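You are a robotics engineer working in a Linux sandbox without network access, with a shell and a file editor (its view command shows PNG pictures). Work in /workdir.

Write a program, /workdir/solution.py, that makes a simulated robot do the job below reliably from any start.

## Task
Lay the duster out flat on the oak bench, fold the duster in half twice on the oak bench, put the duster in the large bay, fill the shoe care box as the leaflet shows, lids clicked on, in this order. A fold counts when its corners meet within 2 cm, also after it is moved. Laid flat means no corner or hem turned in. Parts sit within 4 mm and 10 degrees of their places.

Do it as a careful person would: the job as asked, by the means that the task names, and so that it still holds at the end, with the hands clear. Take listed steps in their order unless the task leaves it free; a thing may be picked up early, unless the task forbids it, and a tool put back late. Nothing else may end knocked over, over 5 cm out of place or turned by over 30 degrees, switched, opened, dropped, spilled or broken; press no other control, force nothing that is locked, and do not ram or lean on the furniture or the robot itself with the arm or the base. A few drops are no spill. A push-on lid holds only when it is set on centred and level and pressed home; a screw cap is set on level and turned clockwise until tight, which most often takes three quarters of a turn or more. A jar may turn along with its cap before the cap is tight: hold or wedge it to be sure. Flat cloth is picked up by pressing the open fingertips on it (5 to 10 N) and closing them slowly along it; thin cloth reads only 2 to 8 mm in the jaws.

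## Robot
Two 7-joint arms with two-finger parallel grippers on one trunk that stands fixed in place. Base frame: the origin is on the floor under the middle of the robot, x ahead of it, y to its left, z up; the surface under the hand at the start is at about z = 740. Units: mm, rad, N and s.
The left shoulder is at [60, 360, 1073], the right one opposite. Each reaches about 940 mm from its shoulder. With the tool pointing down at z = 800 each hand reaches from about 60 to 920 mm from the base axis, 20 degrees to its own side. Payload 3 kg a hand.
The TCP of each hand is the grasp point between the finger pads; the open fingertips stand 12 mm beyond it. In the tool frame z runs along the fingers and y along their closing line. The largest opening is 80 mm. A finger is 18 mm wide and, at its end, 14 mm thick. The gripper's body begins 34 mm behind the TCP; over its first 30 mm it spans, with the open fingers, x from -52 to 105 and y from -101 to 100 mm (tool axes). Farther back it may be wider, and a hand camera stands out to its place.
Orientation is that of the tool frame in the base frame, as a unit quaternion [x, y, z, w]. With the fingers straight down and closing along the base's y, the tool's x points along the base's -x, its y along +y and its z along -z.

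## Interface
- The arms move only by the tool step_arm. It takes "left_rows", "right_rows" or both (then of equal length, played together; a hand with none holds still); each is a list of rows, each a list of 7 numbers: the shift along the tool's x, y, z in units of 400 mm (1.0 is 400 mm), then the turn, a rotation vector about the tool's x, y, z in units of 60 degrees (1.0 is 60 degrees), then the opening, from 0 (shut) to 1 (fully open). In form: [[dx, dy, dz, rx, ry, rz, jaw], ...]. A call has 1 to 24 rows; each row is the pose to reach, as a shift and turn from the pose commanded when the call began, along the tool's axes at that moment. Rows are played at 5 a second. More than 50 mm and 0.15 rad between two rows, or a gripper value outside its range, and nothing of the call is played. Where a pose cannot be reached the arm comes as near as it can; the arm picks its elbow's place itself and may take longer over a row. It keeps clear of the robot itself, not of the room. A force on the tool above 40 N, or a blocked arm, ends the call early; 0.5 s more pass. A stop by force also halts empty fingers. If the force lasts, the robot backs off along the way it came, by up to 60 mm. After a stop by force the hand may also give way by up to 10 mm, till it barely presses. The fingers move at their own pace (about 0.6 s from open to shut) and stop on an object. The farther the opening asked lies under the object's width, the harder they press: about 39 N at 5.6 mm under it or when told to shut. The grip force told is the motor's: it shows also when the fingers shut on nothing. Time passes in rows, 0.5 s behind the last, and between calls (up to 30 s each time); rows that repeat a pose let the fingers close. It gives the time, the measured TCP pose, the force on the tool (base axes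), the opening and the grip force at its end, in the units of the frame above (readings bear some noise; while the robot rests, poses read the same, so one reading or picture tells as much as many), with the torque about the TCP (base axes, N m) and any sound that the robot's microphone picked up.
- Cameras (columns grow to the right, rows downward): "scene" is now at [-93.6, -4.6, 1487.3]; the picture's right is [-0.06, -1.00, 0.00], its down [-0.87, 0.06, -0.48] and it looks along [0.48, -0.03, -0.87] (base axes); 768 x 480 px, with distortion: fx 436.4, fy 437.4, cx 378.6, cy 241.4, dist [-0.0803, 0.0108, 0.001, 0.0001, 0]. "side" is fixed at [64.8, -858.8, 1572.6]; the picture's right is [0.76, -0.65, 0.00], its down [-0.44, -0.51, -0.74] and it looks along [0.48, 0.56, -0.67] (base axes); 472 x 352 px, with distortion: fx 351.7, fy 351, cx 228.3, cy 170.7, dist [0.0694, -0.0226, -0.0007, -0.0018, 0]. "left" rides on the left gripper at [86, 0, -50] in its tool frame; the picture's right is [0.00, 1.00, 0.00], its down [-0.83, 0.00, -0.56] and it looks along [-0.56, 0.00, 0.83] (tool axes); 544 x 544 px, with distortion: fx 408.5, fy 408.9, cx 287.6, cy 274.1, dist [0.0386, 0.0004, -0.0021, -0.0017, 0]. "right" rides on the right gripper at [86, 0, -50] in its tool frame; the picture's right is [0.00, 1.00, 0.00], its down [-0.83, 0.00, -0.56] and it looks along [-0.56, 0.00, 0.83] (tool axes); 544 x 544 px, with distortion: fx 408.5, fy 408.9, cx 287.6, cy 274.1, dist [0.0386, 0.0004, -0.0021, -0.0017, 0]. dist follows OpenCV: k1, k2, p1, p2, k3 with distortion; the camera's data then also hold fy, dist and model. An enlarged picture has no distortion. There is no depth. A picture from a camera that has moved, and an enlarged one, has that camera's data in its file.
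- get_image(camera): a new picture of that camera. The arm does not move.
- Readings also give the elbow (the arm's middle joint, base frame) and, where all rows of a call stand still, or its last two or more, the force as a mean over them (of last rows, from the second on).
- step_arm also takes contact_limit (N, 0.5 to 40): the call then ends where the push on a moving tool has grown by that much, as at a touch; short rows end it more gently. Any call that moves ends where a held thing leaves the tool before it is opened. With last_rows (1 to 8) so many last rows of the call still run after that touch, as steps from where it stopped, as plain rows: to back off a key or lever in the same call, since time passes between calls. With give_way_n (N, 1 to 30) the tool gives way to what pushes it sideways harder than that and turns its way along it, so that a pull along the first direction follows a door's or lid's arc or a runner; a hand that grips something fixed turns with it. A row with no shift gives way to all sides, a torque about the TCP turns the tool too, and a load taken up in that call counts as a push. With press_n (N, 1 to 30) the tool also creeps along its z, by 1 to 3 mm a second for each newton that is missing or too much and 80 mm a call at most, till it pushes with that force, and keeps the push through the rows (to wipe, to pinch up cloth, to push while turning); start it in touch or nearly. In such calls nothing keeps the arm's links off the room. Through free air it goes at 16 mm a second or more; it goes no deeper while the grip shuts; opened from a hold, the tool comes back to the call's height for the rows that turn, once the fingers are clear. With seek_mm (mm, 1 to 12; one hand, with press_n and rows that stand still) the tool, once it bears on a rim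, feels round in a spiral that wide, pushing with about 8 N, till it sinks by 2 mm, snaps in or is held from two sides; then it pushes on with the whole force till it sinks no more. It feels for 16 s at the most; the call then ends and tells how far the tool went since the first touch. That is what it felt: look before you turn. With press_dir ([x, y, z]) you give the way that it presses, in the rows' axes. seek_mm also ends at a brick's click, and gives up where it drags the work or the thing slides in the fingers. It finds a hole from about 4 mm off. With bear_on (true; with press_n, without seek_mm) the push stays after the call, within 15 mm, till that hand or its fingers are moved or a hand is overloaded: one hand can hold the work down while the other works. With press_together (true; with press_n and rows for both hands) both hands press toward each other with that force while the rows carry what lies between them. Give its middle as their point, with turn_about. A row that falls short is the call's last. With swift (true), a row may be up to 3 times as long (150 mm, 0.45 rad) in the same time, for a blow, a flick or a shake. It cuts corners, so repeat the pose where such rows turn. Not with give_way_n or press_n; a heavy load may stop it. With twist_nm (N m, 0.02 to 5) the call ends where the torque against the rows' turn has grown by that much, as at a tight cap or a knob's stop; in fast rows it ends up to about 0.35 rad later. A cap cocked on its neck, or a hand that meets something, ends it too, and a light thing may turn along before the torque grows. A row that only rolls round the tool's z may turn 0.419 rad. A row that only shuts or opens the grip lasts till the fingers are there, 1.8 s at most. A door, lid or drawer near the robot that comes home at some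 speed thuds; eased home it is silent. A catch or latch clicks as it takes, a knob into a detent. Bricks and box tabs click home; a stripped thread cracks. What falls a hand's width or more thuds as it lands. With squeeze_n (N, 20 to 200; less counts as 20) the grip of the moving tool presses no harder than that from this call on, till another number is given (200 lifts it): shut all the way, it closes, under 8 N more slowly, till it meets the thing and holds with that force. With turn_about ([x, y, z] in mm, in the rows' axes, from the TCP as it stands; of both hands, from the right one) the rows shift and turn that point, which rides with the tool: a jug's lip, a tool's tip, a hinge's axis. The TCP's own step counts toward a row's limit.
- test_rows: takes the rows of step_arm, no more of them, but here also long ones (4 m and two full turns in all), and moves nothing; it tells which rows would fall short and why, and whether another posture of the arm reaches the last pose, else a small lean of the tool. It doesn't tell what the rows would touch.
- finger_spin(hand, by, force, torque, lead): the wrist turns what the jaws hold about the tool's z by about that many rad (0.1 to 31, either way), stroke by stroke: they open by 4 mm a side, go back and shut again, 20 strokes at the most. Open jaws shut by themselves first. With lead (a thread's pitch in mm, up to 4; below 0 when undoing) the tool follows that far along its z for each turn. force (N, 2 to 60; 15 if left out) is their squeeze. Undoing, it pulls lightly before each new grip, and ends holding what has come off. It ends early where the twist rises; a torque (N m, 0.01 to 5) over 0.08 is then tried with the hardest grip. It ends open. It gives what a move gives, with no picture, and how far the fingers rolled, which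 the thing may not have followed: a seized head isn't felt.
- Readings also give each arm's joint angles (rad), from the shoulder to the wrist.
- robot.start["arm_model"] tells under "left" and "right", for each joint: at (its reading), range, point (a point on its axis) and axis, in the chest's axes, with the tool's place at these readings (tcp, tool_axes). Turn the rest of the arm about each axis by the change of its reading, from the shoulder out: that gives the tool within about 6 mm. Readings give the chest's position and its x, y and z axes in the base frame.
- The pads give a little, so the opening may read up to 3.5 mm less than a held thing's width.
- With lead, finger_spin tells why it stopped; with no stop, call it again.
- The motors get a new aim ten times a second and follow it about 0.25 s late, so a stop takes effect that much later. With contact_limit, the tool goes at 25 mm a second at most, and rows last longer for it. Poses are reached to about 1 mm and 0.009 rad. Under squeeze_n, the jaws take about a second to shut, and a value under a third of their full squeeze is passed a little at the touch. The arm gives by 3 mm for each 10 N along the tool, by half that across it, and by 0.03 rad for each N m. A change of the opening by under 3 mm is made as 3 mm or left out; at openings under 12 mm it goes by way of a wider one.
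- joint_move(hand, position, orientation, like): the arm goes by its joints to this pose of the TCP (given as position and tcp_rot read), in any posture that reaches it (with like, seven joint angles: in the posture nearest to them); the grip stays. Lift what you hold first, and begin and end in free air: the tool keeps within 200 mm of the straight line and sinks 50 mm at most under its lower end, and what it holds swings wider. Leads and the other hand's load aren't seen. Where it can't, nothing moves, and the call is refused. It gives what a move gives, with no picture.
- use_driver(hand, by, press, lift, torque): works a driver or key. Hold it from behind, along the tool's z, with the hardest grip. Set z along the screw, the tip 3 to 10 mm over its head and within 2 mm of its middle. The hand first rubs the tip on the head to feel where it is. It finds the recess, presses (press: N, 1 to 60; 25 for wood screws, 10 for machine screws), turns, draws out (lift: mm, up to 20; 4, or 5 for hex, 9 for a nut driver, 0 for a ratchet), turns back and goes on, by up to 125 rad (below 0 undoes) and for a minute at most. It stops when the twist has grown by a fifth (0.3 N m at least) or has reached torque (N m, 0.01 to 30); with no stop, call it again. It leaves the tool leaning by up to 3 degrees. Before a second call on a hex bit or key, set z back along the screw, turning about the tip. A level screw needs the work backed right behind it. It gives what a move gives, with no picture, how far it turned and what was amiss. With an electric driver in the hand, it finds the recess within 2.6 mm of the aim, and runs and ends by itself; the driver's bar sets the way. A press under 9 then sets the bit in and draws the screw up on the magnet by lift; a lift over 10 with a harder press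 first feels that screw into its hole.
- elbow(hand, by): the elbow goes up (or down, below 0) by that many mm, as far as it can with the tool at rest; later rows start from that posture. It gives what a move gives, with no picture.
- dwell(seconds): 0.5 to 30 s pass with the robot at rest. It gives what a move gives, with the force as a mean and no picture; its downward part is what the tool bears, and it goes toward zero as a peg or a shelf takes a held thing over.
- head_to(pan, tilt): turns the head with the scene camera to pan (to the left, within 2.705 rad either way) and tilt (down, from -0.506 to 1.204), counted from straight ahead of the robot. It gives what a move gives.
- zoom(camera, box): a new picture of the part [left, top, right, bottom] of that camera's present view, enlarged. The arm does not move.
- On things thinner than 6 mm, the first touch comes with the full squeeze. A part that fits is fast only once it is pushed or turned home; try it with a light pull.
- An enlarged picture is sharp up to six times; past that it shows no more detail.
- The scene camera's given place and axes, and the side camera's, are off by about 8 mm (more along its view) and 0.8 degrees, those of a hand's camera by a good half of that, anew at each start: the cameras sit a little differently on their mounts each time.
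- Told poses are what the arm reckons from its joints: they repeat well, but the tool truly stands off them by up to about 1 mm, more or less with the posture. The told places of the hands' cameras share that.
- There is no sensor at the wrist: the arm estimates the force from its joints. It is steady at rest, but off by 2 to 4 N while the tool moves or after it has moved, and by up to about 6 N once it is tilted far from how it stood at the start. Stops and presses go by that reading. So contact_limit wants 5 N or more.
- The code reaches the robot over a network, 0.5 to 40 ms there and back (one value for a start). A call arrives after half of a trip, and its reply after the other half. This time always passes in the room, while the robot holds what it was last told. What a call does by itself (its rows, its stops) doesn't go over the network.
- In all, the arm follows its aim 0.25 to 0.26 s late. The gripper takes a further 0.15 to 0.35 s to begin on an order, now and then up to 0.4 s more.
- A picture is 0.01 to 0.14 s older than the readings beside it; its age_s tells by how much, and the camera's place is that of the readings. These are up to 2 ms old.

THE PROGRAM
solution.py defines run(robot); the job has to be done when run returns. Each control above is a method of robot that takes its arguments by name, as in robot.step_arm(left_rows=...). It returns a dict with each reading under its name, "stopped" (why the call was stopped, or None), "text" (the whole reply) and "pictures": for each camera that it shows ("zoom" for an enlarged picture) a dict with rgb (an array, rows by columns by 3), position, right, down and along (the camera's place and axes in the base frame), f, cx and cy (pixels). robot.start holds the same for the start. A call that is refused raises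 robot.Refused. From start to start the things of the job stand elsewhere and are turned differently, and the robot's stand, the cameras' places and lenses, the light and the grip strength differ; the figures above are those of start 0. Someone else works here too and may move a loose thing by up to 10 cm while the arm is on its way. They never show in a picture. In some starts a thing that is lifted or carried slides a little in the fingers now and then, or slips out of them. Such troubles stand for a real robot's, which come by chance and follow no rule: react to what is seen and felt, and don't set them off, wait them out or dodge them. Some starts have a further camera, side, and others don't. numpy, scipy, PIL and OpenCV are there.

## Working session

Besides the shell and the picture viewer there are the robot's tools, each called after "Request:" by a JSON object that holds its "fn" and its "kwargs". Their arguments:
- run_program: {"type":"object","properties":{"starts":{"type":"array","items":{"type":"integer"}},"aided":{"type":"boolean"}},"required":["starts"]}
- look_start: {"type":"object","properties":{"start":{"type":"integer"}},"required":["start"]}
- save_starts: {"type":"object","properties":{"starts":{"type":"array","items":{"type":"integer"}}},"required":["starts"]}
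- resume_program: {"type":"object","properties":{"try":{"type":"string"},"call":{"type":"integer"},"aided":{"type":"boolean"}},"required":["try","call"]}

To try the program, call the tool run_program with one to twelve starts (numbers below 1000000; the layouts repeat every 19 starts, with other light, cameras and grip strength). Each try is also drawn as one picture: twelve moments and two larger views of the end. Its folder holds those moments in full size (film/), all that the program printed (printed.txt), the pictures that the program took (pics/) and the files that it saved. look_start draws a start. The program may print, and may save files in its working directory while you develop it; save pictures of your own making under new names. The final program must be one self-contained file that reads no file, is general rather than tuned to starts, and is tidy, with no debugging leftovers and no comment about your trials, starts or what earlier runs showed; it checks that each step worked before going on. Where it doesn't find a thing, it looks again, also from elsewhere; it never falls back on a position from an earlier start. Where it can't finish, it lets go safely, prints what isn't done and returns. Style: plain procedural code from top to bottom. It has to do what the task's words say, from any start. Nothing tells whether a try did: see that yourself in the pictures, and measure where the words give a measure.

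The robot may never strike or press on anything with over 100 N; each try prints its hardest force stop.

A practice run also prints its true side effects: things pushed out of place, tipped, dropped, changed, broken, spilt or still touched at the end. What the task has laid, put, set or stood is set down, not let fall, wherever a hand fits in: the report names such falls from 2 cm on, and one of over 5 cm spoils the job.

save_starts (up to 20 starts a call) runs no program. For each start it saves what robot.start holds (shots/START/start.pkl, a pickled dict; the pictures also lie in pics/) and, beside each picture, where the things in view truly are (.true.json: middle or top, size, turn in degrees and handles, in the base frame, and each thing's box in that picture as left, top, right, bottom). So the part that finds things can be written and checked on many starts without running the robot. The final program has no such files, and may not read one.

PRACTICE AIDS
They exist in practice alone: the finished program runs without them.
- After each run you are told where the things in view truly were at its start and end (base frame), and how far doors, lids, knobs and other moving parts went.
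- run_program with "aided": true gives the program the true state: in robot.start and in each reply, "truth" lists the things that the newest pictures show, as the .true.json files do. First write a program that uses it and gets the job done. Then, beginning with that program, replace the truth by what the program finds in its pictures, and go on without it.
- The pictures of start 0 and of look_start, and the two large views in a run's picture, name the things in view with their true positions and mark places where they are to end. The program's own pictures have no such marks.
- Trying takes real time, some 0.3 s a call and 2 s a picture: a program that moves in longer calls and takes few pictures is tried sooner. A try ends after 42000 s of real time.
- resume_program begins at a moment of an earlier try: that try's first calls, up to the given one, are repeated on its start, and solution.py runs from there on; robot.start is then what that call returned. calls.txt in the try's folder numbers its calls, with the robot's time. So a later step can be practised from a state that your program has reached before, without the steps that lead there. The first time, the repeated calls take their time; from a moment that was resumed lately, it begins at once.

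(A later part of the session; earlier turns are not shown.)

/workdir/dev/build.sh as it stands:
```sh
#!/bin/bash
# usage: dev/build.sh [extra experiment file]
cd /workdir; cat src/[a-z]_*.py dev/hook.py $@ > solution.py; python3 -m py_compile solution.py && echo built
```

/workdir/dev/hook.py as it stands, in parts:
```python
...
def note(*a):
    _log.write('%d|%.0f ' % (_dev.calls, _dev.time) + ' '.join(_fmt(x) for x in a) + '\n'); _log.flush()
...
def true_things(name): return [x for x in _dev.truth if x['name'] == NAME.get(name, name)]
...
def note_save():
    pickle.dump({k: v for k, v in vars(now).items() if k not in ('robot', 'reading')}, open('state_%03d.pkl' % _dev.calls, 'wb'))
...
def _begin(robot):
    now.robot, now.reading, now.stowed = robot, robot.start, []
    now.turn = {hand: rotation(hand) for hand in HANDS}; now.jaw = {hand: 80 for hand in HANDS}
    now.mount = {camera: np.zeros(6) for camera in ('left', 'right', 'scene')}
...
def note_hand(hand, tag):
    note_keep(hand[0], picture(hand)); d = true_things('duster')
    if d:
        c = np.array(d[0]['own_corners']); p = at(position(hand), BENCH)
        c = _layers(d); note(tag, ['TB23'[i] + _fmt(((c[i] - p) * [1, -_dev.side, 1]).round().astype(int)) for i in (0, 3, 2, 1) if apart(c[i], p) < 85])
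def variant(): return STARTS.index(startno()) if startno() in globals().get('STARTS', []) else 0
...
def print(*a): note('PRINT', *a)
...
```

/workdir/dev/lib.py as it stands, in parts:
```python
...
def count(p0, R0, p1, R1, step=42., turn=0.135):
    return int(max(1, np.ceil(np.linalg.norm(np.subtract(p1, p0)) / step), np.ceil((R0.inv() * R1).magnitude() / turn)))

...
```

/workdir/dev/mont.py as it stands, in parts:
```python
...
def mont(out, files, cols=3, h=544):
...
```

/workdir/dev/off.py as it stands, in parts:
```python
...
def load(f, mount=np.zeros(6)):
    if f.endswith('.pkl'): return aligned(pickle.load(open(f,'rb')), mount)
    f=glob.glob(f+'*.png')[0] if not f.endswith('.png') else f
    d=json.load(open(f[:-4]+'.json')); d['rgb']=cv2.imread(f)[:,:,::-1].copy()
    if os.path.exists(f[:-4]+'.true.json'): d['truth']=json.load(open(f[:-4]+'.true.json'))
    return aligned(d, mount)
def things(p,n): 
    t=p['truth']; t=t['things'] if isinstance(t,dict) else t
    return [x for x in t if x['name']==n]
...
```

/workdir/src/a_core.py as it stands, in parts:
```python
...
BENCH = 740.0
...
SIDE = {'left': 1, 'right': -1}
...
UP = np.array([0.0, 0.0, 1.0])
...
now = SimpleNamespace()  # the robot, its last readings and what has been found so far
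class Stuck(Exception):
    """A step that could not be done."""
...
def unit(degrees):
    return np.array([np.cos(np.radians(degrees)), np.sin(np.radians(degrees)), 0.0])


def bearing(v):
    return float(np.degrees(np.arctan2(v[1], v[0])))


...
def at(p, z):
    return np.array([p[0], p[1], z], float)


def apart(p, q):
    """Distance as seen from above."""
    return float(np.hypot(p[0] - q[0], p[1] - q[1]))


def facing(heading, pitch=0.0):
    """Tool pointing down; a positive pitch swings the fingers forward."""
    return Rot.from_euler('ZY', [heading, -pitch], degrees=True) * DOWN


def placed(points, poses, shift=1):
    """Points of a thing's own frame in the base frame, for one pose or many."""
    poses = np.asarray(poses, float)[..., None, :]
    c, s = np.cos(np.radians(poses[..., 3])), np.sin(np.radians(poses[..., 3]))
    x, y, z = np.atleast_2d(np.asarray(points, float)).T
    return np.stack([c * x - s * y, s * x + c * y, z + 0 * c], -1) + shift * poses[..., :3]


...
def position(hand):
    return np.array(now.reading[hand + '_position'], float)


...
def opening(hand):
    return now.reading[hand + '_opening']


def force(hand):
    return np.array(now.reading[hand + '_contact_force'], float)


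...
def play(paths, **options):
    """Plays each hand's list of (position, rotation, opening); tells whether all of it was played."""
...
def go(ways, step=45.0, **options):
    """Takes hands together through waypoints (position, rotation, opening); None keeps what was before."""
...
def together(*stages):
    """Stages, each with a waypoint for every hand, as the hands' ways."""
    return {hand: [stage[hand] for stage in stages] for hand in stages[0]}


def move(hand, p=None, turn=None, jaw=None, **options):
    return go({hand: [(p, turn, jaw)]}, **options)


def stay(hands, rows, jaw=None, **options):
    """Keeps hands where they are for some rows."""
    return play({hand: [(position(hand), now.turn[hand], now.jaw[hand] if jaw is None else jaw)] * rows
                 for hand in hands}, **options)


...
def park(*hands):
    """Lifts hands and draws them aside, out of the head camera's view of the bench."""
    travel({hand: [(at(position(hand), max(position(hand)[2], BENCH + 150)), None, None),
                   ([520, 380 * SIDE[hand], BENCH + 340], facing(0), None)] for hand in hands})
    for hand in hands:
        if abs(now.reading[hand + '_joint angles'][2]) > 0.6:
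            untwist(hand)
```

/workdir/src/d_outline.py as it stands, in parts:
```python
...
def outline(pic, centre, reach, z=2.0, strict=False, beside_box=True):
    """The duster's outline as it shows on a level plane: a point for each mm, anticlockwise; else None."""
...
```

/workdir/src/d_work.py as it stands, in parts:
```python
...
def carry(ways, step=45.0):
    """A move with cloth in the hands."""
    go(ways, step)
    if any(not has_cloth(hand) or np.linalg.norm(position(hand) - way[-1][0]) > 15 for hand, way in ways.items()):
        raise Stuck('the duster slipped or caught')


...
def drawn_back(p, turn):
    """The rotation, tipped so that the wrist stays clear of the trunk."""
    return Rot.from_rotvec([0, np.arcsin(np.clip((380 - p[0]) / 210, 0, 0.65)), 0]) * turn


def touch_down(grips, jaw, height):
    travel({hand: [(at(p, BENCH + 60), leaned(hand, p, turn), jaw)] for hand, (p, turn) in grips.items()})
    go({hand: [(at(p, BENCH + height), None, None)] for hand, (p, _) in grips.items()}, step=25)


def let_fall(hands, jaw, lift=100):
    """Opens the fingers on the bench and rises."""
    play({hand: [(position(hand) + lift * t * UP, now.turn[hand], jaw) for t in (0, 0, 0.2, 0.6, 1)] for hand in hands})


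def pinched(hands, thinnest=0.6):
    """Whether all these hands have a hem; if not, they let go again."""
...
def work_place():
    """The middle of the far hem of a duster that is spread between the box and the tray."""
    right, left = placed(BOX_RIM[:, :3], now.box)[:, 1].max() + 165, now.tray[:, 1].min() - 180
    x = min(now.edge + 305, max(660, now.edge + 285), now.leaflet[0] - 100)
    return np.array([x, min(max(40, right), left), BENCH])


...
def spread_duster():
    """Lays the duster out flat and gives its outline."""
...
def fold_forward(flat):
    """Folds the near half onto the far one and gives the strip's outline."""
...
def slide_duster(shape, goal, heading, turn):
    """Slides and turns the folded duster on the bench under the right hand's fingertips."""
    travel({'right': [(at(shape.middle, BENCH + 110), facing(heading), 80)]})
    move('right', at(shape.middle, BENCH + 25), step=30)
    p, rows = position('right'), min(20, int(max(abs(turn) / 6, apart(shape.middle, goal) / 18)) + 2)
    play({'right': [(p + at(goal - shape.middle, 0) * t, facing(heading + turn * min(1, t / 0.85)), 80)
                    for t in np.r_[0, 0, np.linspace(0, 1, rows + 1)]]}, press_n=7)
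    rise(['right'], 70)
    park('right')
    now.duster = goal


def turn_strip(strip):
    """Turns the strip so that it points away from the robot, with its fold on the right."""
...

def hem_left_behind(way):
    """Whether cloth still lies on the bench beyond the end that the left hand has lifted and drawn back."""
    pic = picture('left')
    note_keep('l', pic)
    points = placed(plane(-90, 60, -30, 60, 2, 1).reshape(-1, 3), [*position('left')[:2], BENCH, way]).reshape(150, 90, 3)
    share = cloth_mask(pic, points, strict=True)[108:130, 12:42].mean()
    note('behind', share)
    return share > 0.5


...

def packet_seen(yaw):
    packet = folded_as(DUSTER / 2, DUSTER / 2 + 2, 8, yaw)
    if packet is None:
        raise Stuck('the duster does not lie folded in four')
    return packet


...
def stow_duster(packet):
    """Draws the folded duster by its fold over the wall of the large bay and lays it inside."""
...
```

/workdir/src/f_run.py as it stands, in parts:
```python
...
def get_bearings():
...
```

```bash
cd /workdir && cat dev/pics.py; for s in 190 194 205 197 195 193; do echo $s $(grep -E "corner left|lifted2|guess|span" runs/052_start$s/log.txt | tail -5 | cut -c1-120 | sed 's/\.0\+\b//g'); done
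```

```text
# usage: pics.py px cols run_start:name,name ...   (names like 045l; a bare letter or * pattern is globbed)
exec(open('/workdir/dev/off.py').read())
W, cols = int(sys.argv[1]), int(sys.argv[2]); ims = []
for arg in sys.argv[3:]:
    d, names = arg.split(':'); run, k = d.split('_'); fs = sorted(glob.glob(f'runs/{run}_start{k}/my_*.pkl'))
    sel = []
    for n in names.split(','):
        if '~' in n: a, b = n.split('~'); sel += fs[int(a or 0):int(b) if b else None]
        else: sel.append(fs[int(n)] if int(n) < len(fs) else None)
    for f in sel:
        if f is None: ims.append(np.zeros((W, W, 3), np.uint8)); continue
        p = load(f); t = things(p, 'duster') if p.get('truth') else []; im = p['rgb'][:, :, ::-1].copy()
        if im.shape[0] != im.shape[1]:
            if t:
                uv = project(p, np.array(t[0]['own_corners'] + t[0]['corners'])); (x0, y0), (x1, y1) = uv.min(0), uv.max(0)
                s = int(max(x1 - x0, y1 - y0) + 60); im = cv2.getRectSubPix(im, (s, s), (float(x0 + x1) / 2, float(y0 + y1) / 2))
            else: im = im[:, 144:624]
        im = cv2.resize(im, (W, W), interpolation=cv2.INTER_AREA if im.shape[0] > W else cv2.INTER_CUBIC)
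        cv2.putText(im, f'{k}:{fs.index(f)}:{f[-8:-4]}', (3, 14), 0, 0.5, (255, 255, 0), 1, cv2.LINE_AA); ims.append(im)
mont('tmp/m.png', ims, cols, W)
190 77|104 guess right [-12.1,-12.8,2] 98|136 corner left [576.6,79.2,742] true-est [c2[-2,-3,2],c3[-3,0,-1]] 104|143 lifted2 [T[1,-7,79],3[1,-15,72]] 108|152 guess False 110|154 corner left [556.8,61.3,742] true-est [c0[3,-3,0]]
194 66|87 guess right [-2.8,-5.9,0] 110|154 corner left [635.5,70.4,742] true-est [c2[1,-4,2],c3[-4,0,-1]] 117|167 lifted2 [T[6,-20,68],3[3,-14,70]] 121|176 guess False 123|178 corner left [602.7,82,742] true-est [c0[2,-14,0],c1[-39,2,-1]]
205 85|119 corner left [707.3,96.5,742] true-est [c2[1,2,-1],c3[-3,-2,-1]] 91|126 lifted2 [T[6,-24,63],3[2,-14,61]] 95|134 corner left [678,119.9,742] true-est [c0[-1,-9,0]] 95|134 guess False 97|136 corner left [681,116.3,742] true-est [c0[0,-2,0],c2[-37,-2,30]]
197 86|113 corner left [578.7,80.9,742] true-est [c2[-4,-4,0],c3[-6,-5,-1]] 92|121 lifted2 [T[0,-17,70],3[0,-10,63]] 96|131 corner left [525,88.2,742] true-est [c0[-2,-5,-1],c1[-31,-12,-1]] 96|131 guess [13,-6.6,-2] 98|133 corner left [525,88.8,742] true-est [c0[-1,-6,-1],c1[-31,-13,-1],c2[-25,-5,36],c3[-25,-12,29]]
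195 93|128 corner left [629.4,107.5,742] true-est [c2[-4,-1,2],c3[-3,-4,-1]] 99|136 lifted2 [T[1,-7,83],3[1,-18,61]] 103|145 corner left [593.3,112.6,742] true-est [c0[-2,-3,5],c1[-9,-3,-1]] 103|145 guess [-5.3,-0.82,-2] 105|147 corner left [592.9,113.6,742] true-est [c0[-2,-4,4],c1[-9,-4,-1],c2[-28,-15,49],c3[-28,-4,27]]
193 111|155 corner left [677.2,57.9,742] true-est [c2[-3,2,5],c3[0,3,-1]] 117|163 lifted2 [T[1,-13,86],3[6,-25,60]] 121|171 corner left [637,67.8,742] true-est [c0[3,-5,1],c1[-8,0,-1]] 121|171 guess [1,-1.4,-2] 123|173 corner left [636,67.7,742] true-est [c0[4,-5,1],c1[-7,0,-1],c2[-26,-8,51],c3[-21,4,25]]
```

```bash
cd /workdir && for s in 190 194 205 197; do ls runs/052_start$s/my_* | sed 's/.*my_//; s/.pkl//' | head -32 | cat -n | awk '{printf "%d:%s ", $1-1, $2} END {print ""}'; done
```

```text
0:027s 1:030l 2:036s 3:039r 4:056s 5:058l 6:059r 7:067s 8:069l 9:070r 10:076l 11:077r 12:086s 13:095s 14:097r 15:098l 16:104l 17:105l 18:108l 19:110l 20:112l 21:123s 22:132s 
0:027s 1:030l 2:036s 3:039r 4:056s 5:058l 6:059r 7:065l 8:066r 9:074s 10:082s 11:090s 12:099s 13:107s 14:109r 15:110l 16:117l 17:118l 18:121l 19:123l 20:125l 21:135s 22:143s 23:145r 24:156s 25:158r 26:164b 27:169s 28:171s 29:173s 30:409q 31:416p 
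0:027s 1:030l 2:036s 3:039r 4:055s 5:057l 6:058r 7:064l 8:065r 9:074s 10:082s 11:084r 12:085l 13:091l 14:092l 15:095l 16:097l 17:099l 18:109s 19:118s 20:120r 21:131s 
0:027s 1:030l 2:036s 3:039r 4:056s 5:058l 6:059r 7:065l 8:066r 9:075s 10:083s 11:085r 12:086l 13:092l 14:093l 15:096l 16:098l 17:100l 18:111s 19:120s 20:122r 21:132s 22:140s 23:142r 24:153s 25:155s 26:157s 27:399q 28:416p 29:472e 30:473s 31:475s 
```

```bash
cd /workdir && python3 dev/pics.py 380 4 052_190:13,16,18,21 052_194:13,16,18,21 052_205:10,13,15,18 052_197:10,13,15,18
```

```text
(no output)
```

View /workdir/tmp/m.png

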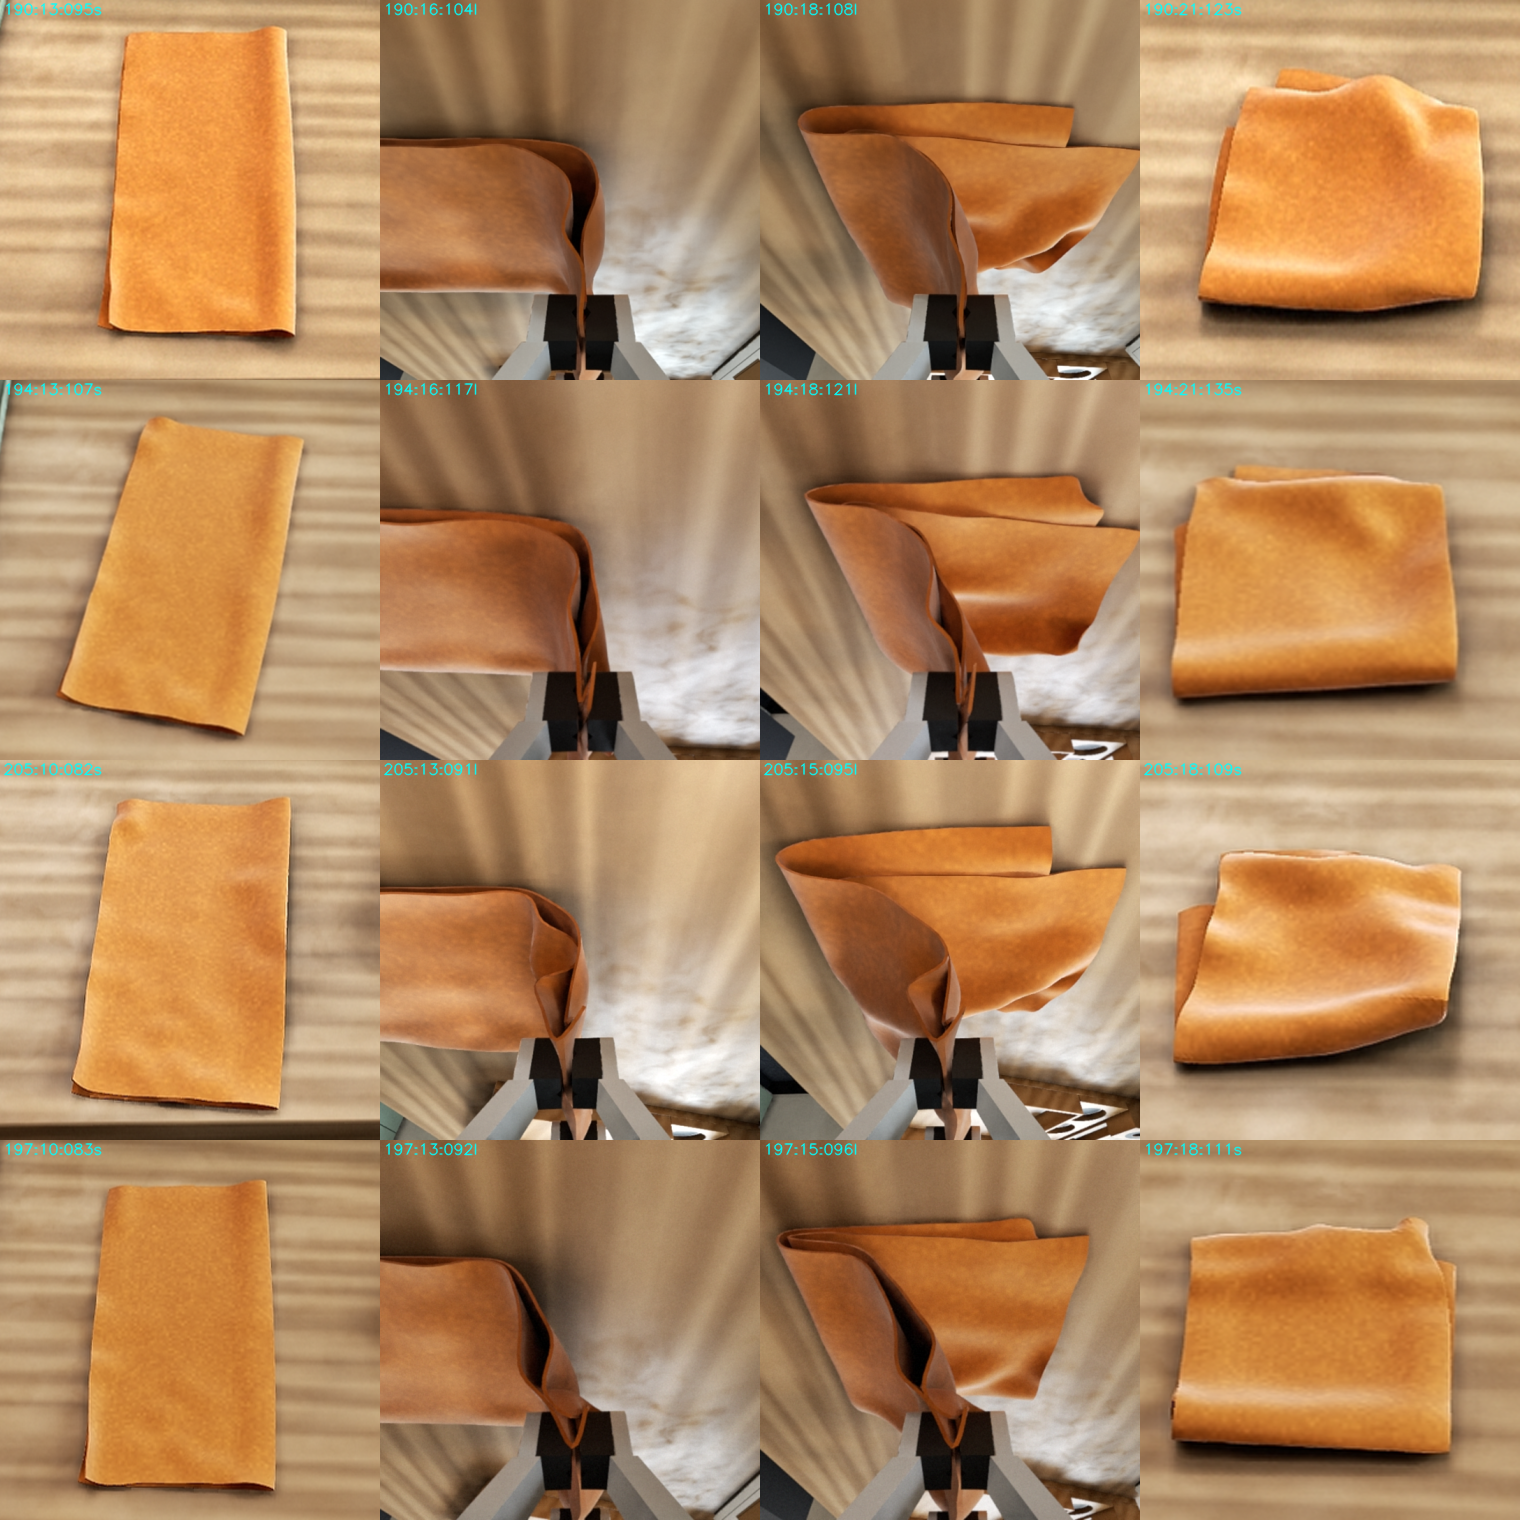

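```bash
cd /workdir && cat > tmp/t1.py <<'EOF'
exec(open('/workdir/dev/off.py').read())
import re
for d in sorted(glob.glob('runs/052_start*')):
    log=open(d+'/log.txt').read()
    m=re.search(r'(\d+)\|\d+ lifted2',log)
    if not m: continue
    k=int(m.group(1)); fs=sorted(glob.glob(d+'/my_*.pkl')); i=[j for j,f in enumerate(fs) if f.endswith('%03dl.pkl'%k)][0]
    pin=re.findall(r'pinched (.*)',log[:m.start()])[-1]
    c=[np.array(things(load(fs[j]),'duster')[0]['own_corners'],float) for j in (i-1,i,i+2)]
    yaw=bearing(c[0][3]-c[0][0]); f=lambda v: placed(v,[0,0,0,-yaw])[0].round().astype(int).tolist()
    print(d[-3:], 'T-3',f(c[0][2]-c[0][3]),'B-2',f(c[0][1]-c[0][0]),'| near end moved: top',f(c[1][1]-c[0][1])[:2],'low',f(c[1][0]-c[0][0])[:2],'| lifted T-3',f(c[1][2]-c[1][3]),'| laid B-2',(c[2][1]-c[2][0]).astype(int).tolist(), re.findall(r',([\d.]+)\],([\d.]+)\]',pin), re.findall('width (.*)',log))
EOF
python3 tmp/t1.py
```

```text
190 T-3 [1, -3, 3] B-2 [-4, -9, 12] | near end moved: top [14, -10] low [13, -9] | lifted T-3 [0, -8, 7] | laid B-2 [-45, 25, -1] [('755.3', '4.3'), ('755.8', '7.2')] ['143.5']
191 T-3 [-1, 2, 2] B-2 [-5, -10, 11] | near end moved: top [17, 2] low [17, 2] | lifted T-3 [-3, -7, 27] | laid B-2 [-22, -9, -7] [('755.4', '4.0'), ('755.7', '7.9')] ['143.0']
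192 T-3 [5, -5, 5] B-2 [-3, -9, 13] | near end moved: top [16, 9] low [17, 8] | lifted T-3 [-3, -13, 5] | laid B-2 [-2, -10, -2] [('755.2', '2.8'), ('756.0', '4.1')] ['147.9']
193 T-3 [-3, -1, 6] B-2 [-4, -9, 12] | near end moved: top [16, -4] low [15, -3] | lifted T-3 [-4, -12, 26] | laid B-2 [-11, 5, -2] [('755.0', '3.1'), ('755.9', '3.8')] ['137.1']
194 T-3 [6, -3, 3] B-2 [-3, -6, 13] | near end moved: top [15, 2] low [14, 2] | lifted T-3 [2, 6, -2] | laid B-2 [-41, 15, -2] [('755.3', '4.8'), ('755.6', '4.8')] ['145.0']
195 T-3 [-1, 3, 3] B-2 [-5, -7, 12] | near end moved: top [13, -6] low [13, -6] | lifted T-3 [1, -11, 22] | laid B-2 [-7, 0, -6] [('755.2', '4.7'), ('755.8', '4.3')] ['144.2']
196 T-3 [9, -1, 0] B-2 [7, -3, 13] | near end moved: top [12, -6] low [13, -6] | lifted T-3 [0, 7, 5] | laid B-2 [-19, 10, 0] [('755.2', '4.5'), ('755.7', '3.1')] ['143.4']
197 T-3 [2, 1, 1] B-2 [-3, -7, 12] | near end moved: top [15, -2] low [14, -3] | lifted T-3 [0, 7, 7] | laid B-2 [-29, -7, 0] [('755.3', '3.6'), ('756.0', '2.8')] ['145.5']
201 T-3 [4, -2, 1] B-2 [2, -7, 12] | near end moved: top [19, 2] low [17, 1] | lifted T-3 [5, 8, 6] | laid B-2 [-26, -29, 0] [('755.0', '4.3'), ('756.0', '3.5')] ['140.8']
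202 T-3 [-3, 8, 0] B-2 [-4, -6, 11] | near end moved: top [14, -13] low [12, -13] | lifted T-3 [-1, 22, 10] | laid B-2 [-6, 2, -6] [('755.8', '3.1'), ('755.7', '2.5')] ['140.6']
205 T-3 [4, 4, 0] B-2 [3, -2, 12] | near end moved: top [22, -1] low [20, -1] | lifted T-3 [4, 10, 2] | laid B-2 [-44, 21, -1] [('755.6', '3.0'), ('757.3', '3.8')] ['137.9']
```

```bash
cd /workdir && cat > tmp/t2.py <<'EOF'
exec(open('/workdir/dev/off.py').read())
import re
ims=[]
for s in (191,193,195,192,202,196,201,197):
    d='runs/052_start%d'%s; log=open(d+'/log.txt').read()
    k=int(re.search(r'(\d+)\|\d+ lifted2',log).group(1)); fs=sorted(glob.glob(d+'/my_*.pkl')); i=[j for j,f in enumerate(fs) if f.endswith('%03dl.pkl'%k)][0]
    for j,box in ((i,(130,110,400,470)),(i+2,(0,40,544,470))):
        im=load(fs[j])['rgb'][box[1]:box[3],box[0]:box[2],::-1]
        im=cv2.resize(im,(380,380),interpolation=cv2.INTER_CUBIC); cv2.putText(im,str(s),(3,14),0,0.5,(255,255,0),1); ims.append(im)
mont('tmp/m.png',ims,4,380)
EOF
python3 tmp/t2.py
```

```text
(no output)
```

View /workdir/tmp/m.png

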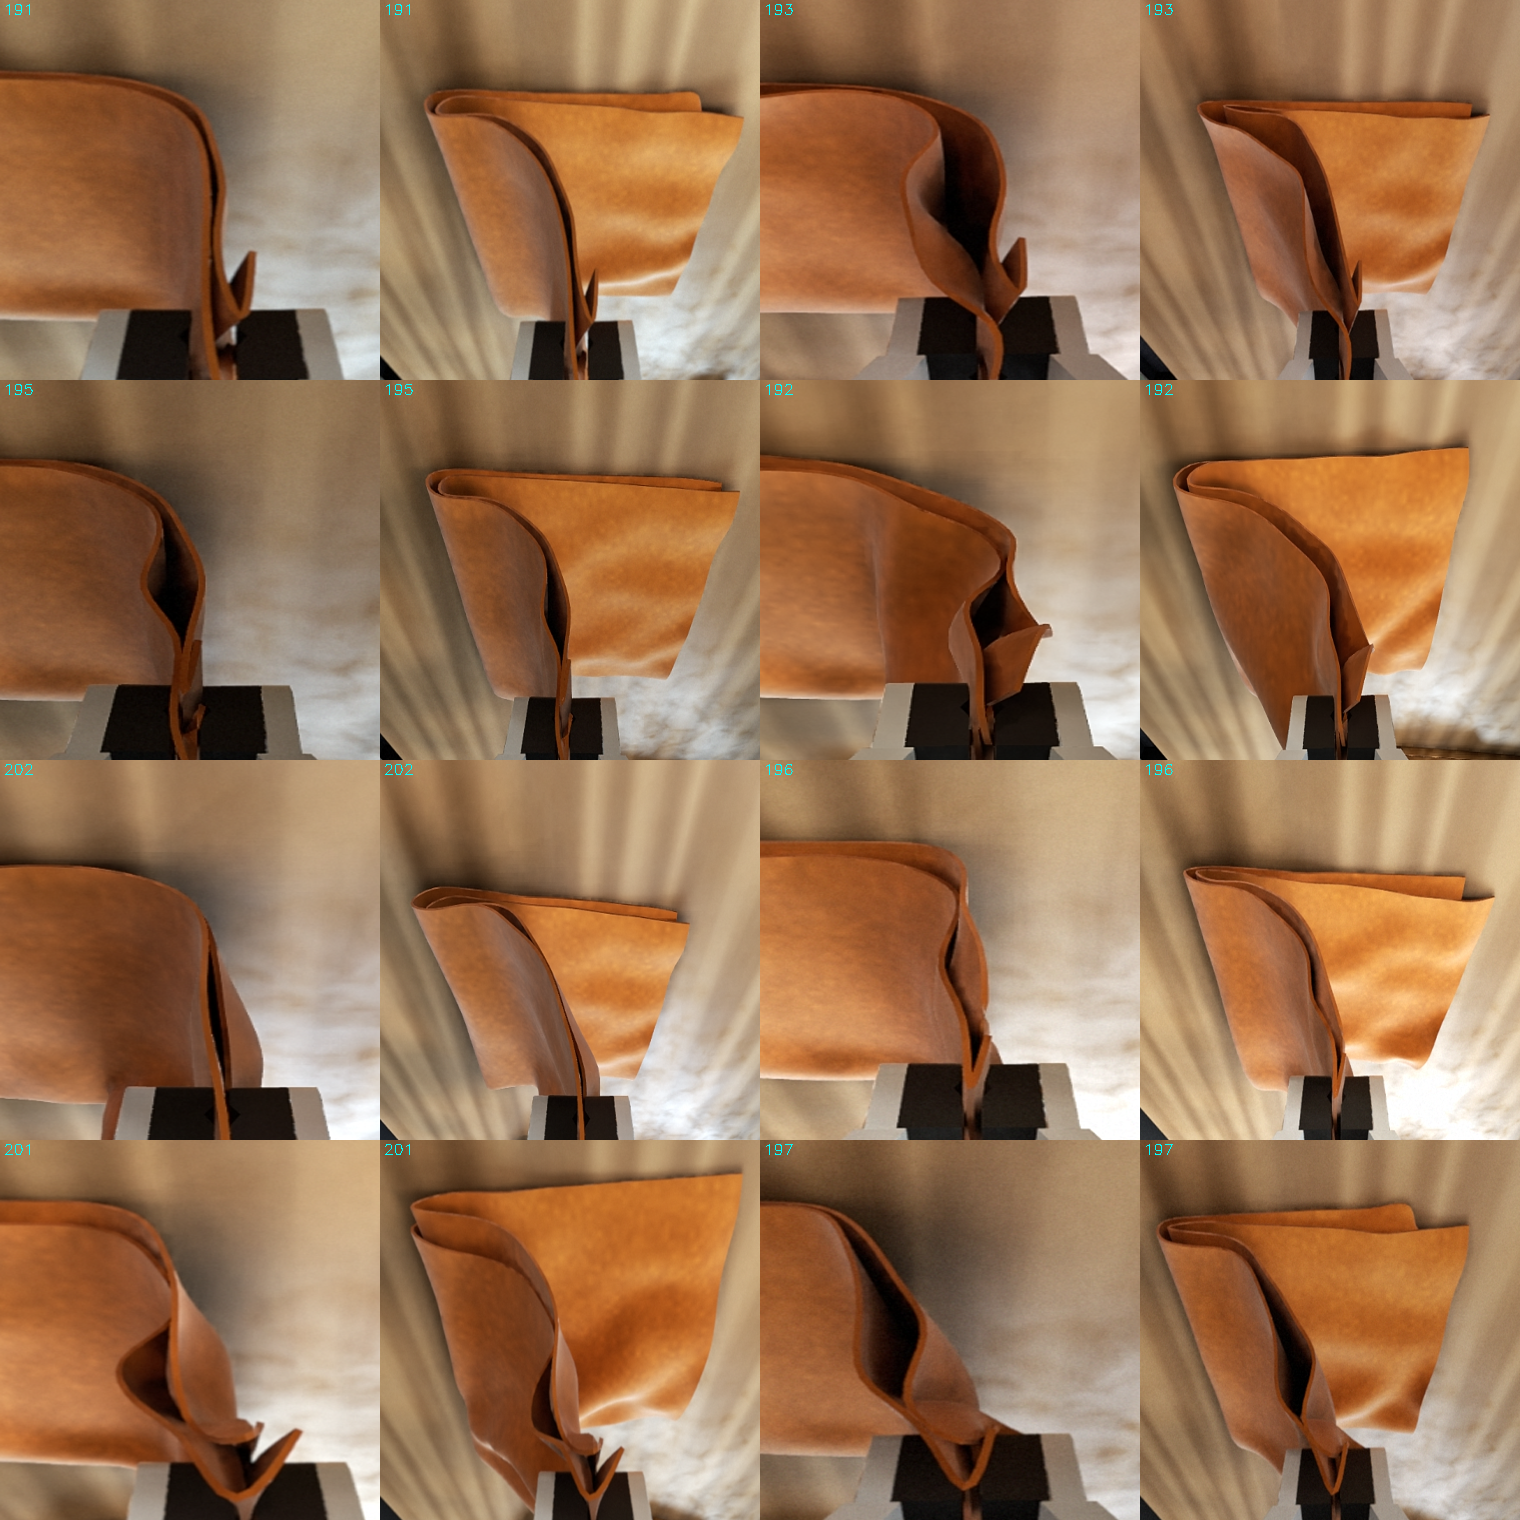

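```bash
cd /workdir && cp src/d_work.py dev/d_work_052.py.txt
python3 - <<'EOF'
p='/workdir/src/d_work.py'; s=open(p).read()
def rep(a,b):
    global s
    assert s.count(a)==1,(a,s.count(a))
    s=s.replace(a,b)
a=s.index("def hem_left_behind("); b=s.index("def packet_seen(")
s=s[:a]+'''def fold_middle(strip):
    """Lifts the strip by its middle, so that its halves hang together, lays them down and gives the outline."""
    jaw, staged, press = ((80, False, 6), (80, True, 6), (56, True, 6), (56, False, 5), (80, True, 9), (68, True, 4))[variant() % 6]
    note('M', jaw, staged, press, 'true-est', (np.mean(true_things('duster')[0]['own_corners'], 0) - strip.middle)[0])
    way, width = strip.yaw, strip.sides[1::2].mean()
    middle = strip.middle + (width / 2 - 72) * unit(way + 90)
    touch_down({hand: (middle + 52.5 * unit(way + 90 * SIDE[hand]), facing(way - 90 * SIDE[hand], 10)) for hand in HANDS}, jaw, 21)
    play({hand: [(position(hand), now.turn[hand], wide) for wide in [jaw] * 6 + [24 * staged]] for hand in HANDS},
         press_n=press, squeeze_n=60)
    note('closed', [(position(hand)[2], opening(hand), force(hand)[2]) for hand in HANDS])
    if staged or max(opening(hand) for hand in HANDS) > 14:
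        go({hand: [(at(position(hand), BENCH + 20), None, max(24, opening(hand)))] for hand in HANDS})
        stay(HANDS, 2, 0, squeeze_n=60)
    note_hand('left', 'closed2')
    if not pinched(HANDS):
        raise Stuck("the duster's middle could not be picked up")
    half = apart(position('left'), position('right')) / 2

    def held_at(middle, z, way=0.0):
        return {hand: (p, drawn_back(p, facing(way - 90 * SIDE[hand], 10)), None)
                for hand in HANDS for p in [at(middle + half * unit(way + 90 * SIDE[hand]), BENCH + z)]}

    middle, top, ahead = (position('left') + position('right')) / 2, work_place() + [20, 0, 0], unit(0)
    carry(together(held_at(middle, 90, way), held_at(middle, 165, way), *[held_at(top, 165)] * 4), 25)
    note_hand('left', 'hang'); note([opening(hand) for hand in HANDS])
    way = [(25, 135), (70, 100), (120, 60), (160, 36), (185, 28)]
    carry(together(*(held_at(top - back * ahead, z) for back, z in way)), 18)
    note_hand('left', 'landed2')
    if variant() >= 6:
        stay(HANDS, 2, 36)
        go({hand: [(position(hand) - 55 * ahead - 2 * UP, None, None)] for hand in HANDS}, step=10)
    let_fall(HANDS, 36)
    go({hand: [(position(hand) + [0, 30 * SIDE[hand], 40], None, 80)] for hand in HANDS})
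    park(*HANDS)
    now.duster = at(top - 150 * ahead, BENCH)
    return packet_seen(0)


'''+s[b:]
rep("""    move('right', at(shape.middle, BENCH + 25), step=30)
    p, rows = position('right'), min(20,""","""    move('right', at(shape.middle, BENCH + 23), step=30)
    stay(['right'], 5, press_n=7)
    note('slide from', position('right')[2], force('right')[2], turn)
    p, rows = position('right'), min(20,""")
rep("np.r_[0, 0, np.linspace(0, 1, rows + 1)]","np.linspace(0, 1, rows + 1)")
open(p,'w').write(s)
p='/workdir/dev/hook.py'; s=open(p).read()
rep("if apart(c[i], p) < 85]","if apart(c[i], p) < 185]")
open(p,'w').write(s)
EOF
cat > dev/y1.py <<'EOF'
STARTS = [209, 210, 211, 212, 213, 214, 215, 216, 218, 220, 221, 224]
def main(robot):
    try:
        _begin(robot); get_bearings()
        packet = fold_middle(turn_strip(fold_forward(spread_duster()))); note_save()
        stow_duster(packet)
    except Stuck as e: note('PRINT Stopped', e)
EOF
cat > dev/cl.sh <<'EOF'
#!/bin/bash
# usage: cl.sh run [extra pattern] [from pattern] [width]: compact cloth log
for d in $(ls -d /workdir/runs/$1_start* | sort -V); do echo -n "== ${d##*start}: "; sed -n "/${3:-.}/,/=====/p" $d/log.txt | grep -E "SPREAD|FOLD1|OPEN|PRINT S|pinched|Error|box moved|stopped|${2:-zzz}" | sed -E 's/^[0-9]*\|[0-9]* //; s/\.0+\b//g' | sed -E 's/pinched \[\[(right|left),\[[^]]*,([0-9.]*)\],([0-9.]*)\]\]/P\1 z\2 o\3/; s/pinched .*\],([0-9.]*)\],.*\],([0-9.]*)\]\]/P \1 \2/; s/OPEN ([0-9.]*) \[\[.*\]\] /OPEN \1 /; s/\[\[[123][0-9]*,[0-9]*,[0-9]*,[0-9]*\],/(/; s/  TEXT stopped in row ([0-9]*) \((.*) hand\): (.{14}).*/STOP \2 \3/; s/\[74.,74.\]//; s/ z7[45][0-9] / /; s/SPREAD /S/' | awk '{printf "%s; ", $0} END {print ""}' | cut -c1-${4:-900}; done
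EOF
chmod +x dev/cl.sh; dev/build.sh dev/y1.py && N=12 python3 dev/stub.py 049_start133 209 216 | cut -c1-150
```

```text
builtTraceback (most recent call last):
  File "/workdir/dev/stub.py", line 22, in <module>
    after('hem_left_behind', lambda r, *a: bad()); after('duster_in_bay', lambda r: True)
    ~~~~~^^^^^^^^^^^^^^^^^^^^^^^^^^^^^^^^^^^^^^^^
  File "/workdir/dev/stub.py", line 13, in after
    real = g[name]
           ~^^^^^^
KeyError: 'hem_left_behind'
```

```bash
cd /workdir && sed -i "s/after('hem_left_behind', lambda r, \*a: bad()); //" dev/stub.py && N=7 python3 dev/stub.py 049_start133 209 216 | cut -c1-150
```

```text
209 ok 133.4 104
82|106 OPEN 0.27 [[504,-127,757],[449,-74,741],[364,-21,741],[402,-136,746]] [[147,149,147,149],3,0]
85|111 slide from 763.0 0.00 84.3
88|119 OPEN 0.27 [[504,-127,757],[449,-74,741],[364,-21,741],[402,-136,746]] [[147,149,147,149],3,84]
90|120 spine [0.00,0.00,0.00] 0.00
93|123 pinched [[right,[504.2,-251.6,760.0],2.5]]
96|125 place 118 score 0.36 moved [-0.88,0.88,0.00,-0.57] true-est [0.45,0.57]
104|133 END real 13.2

216 ok 137.6 108
86|110 OPEN 0.27 [[504,-127,757],[449,-74,741],[364,-21,741],[402,-136,746]] [[147,149,147,149],3,0]
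89|115 slide from 763.0 0.00 84.3
92|123 OPEN 0.27 [[504,-127,757],[449,-74,741],[364,-21,741],[402,-136,746]] [[147,149,147,149],3,84]
94|125 spine [0.00,0.00,0.00] 0.00
97|127 pinched [[right,[504.2,-251.6,760.0],2.5]]
100|130 place 118 score 0.36 moved [-0.88,0.88,0.00,-0.57] true-est [0.45,0.57]
108|138 END real 12.6
```

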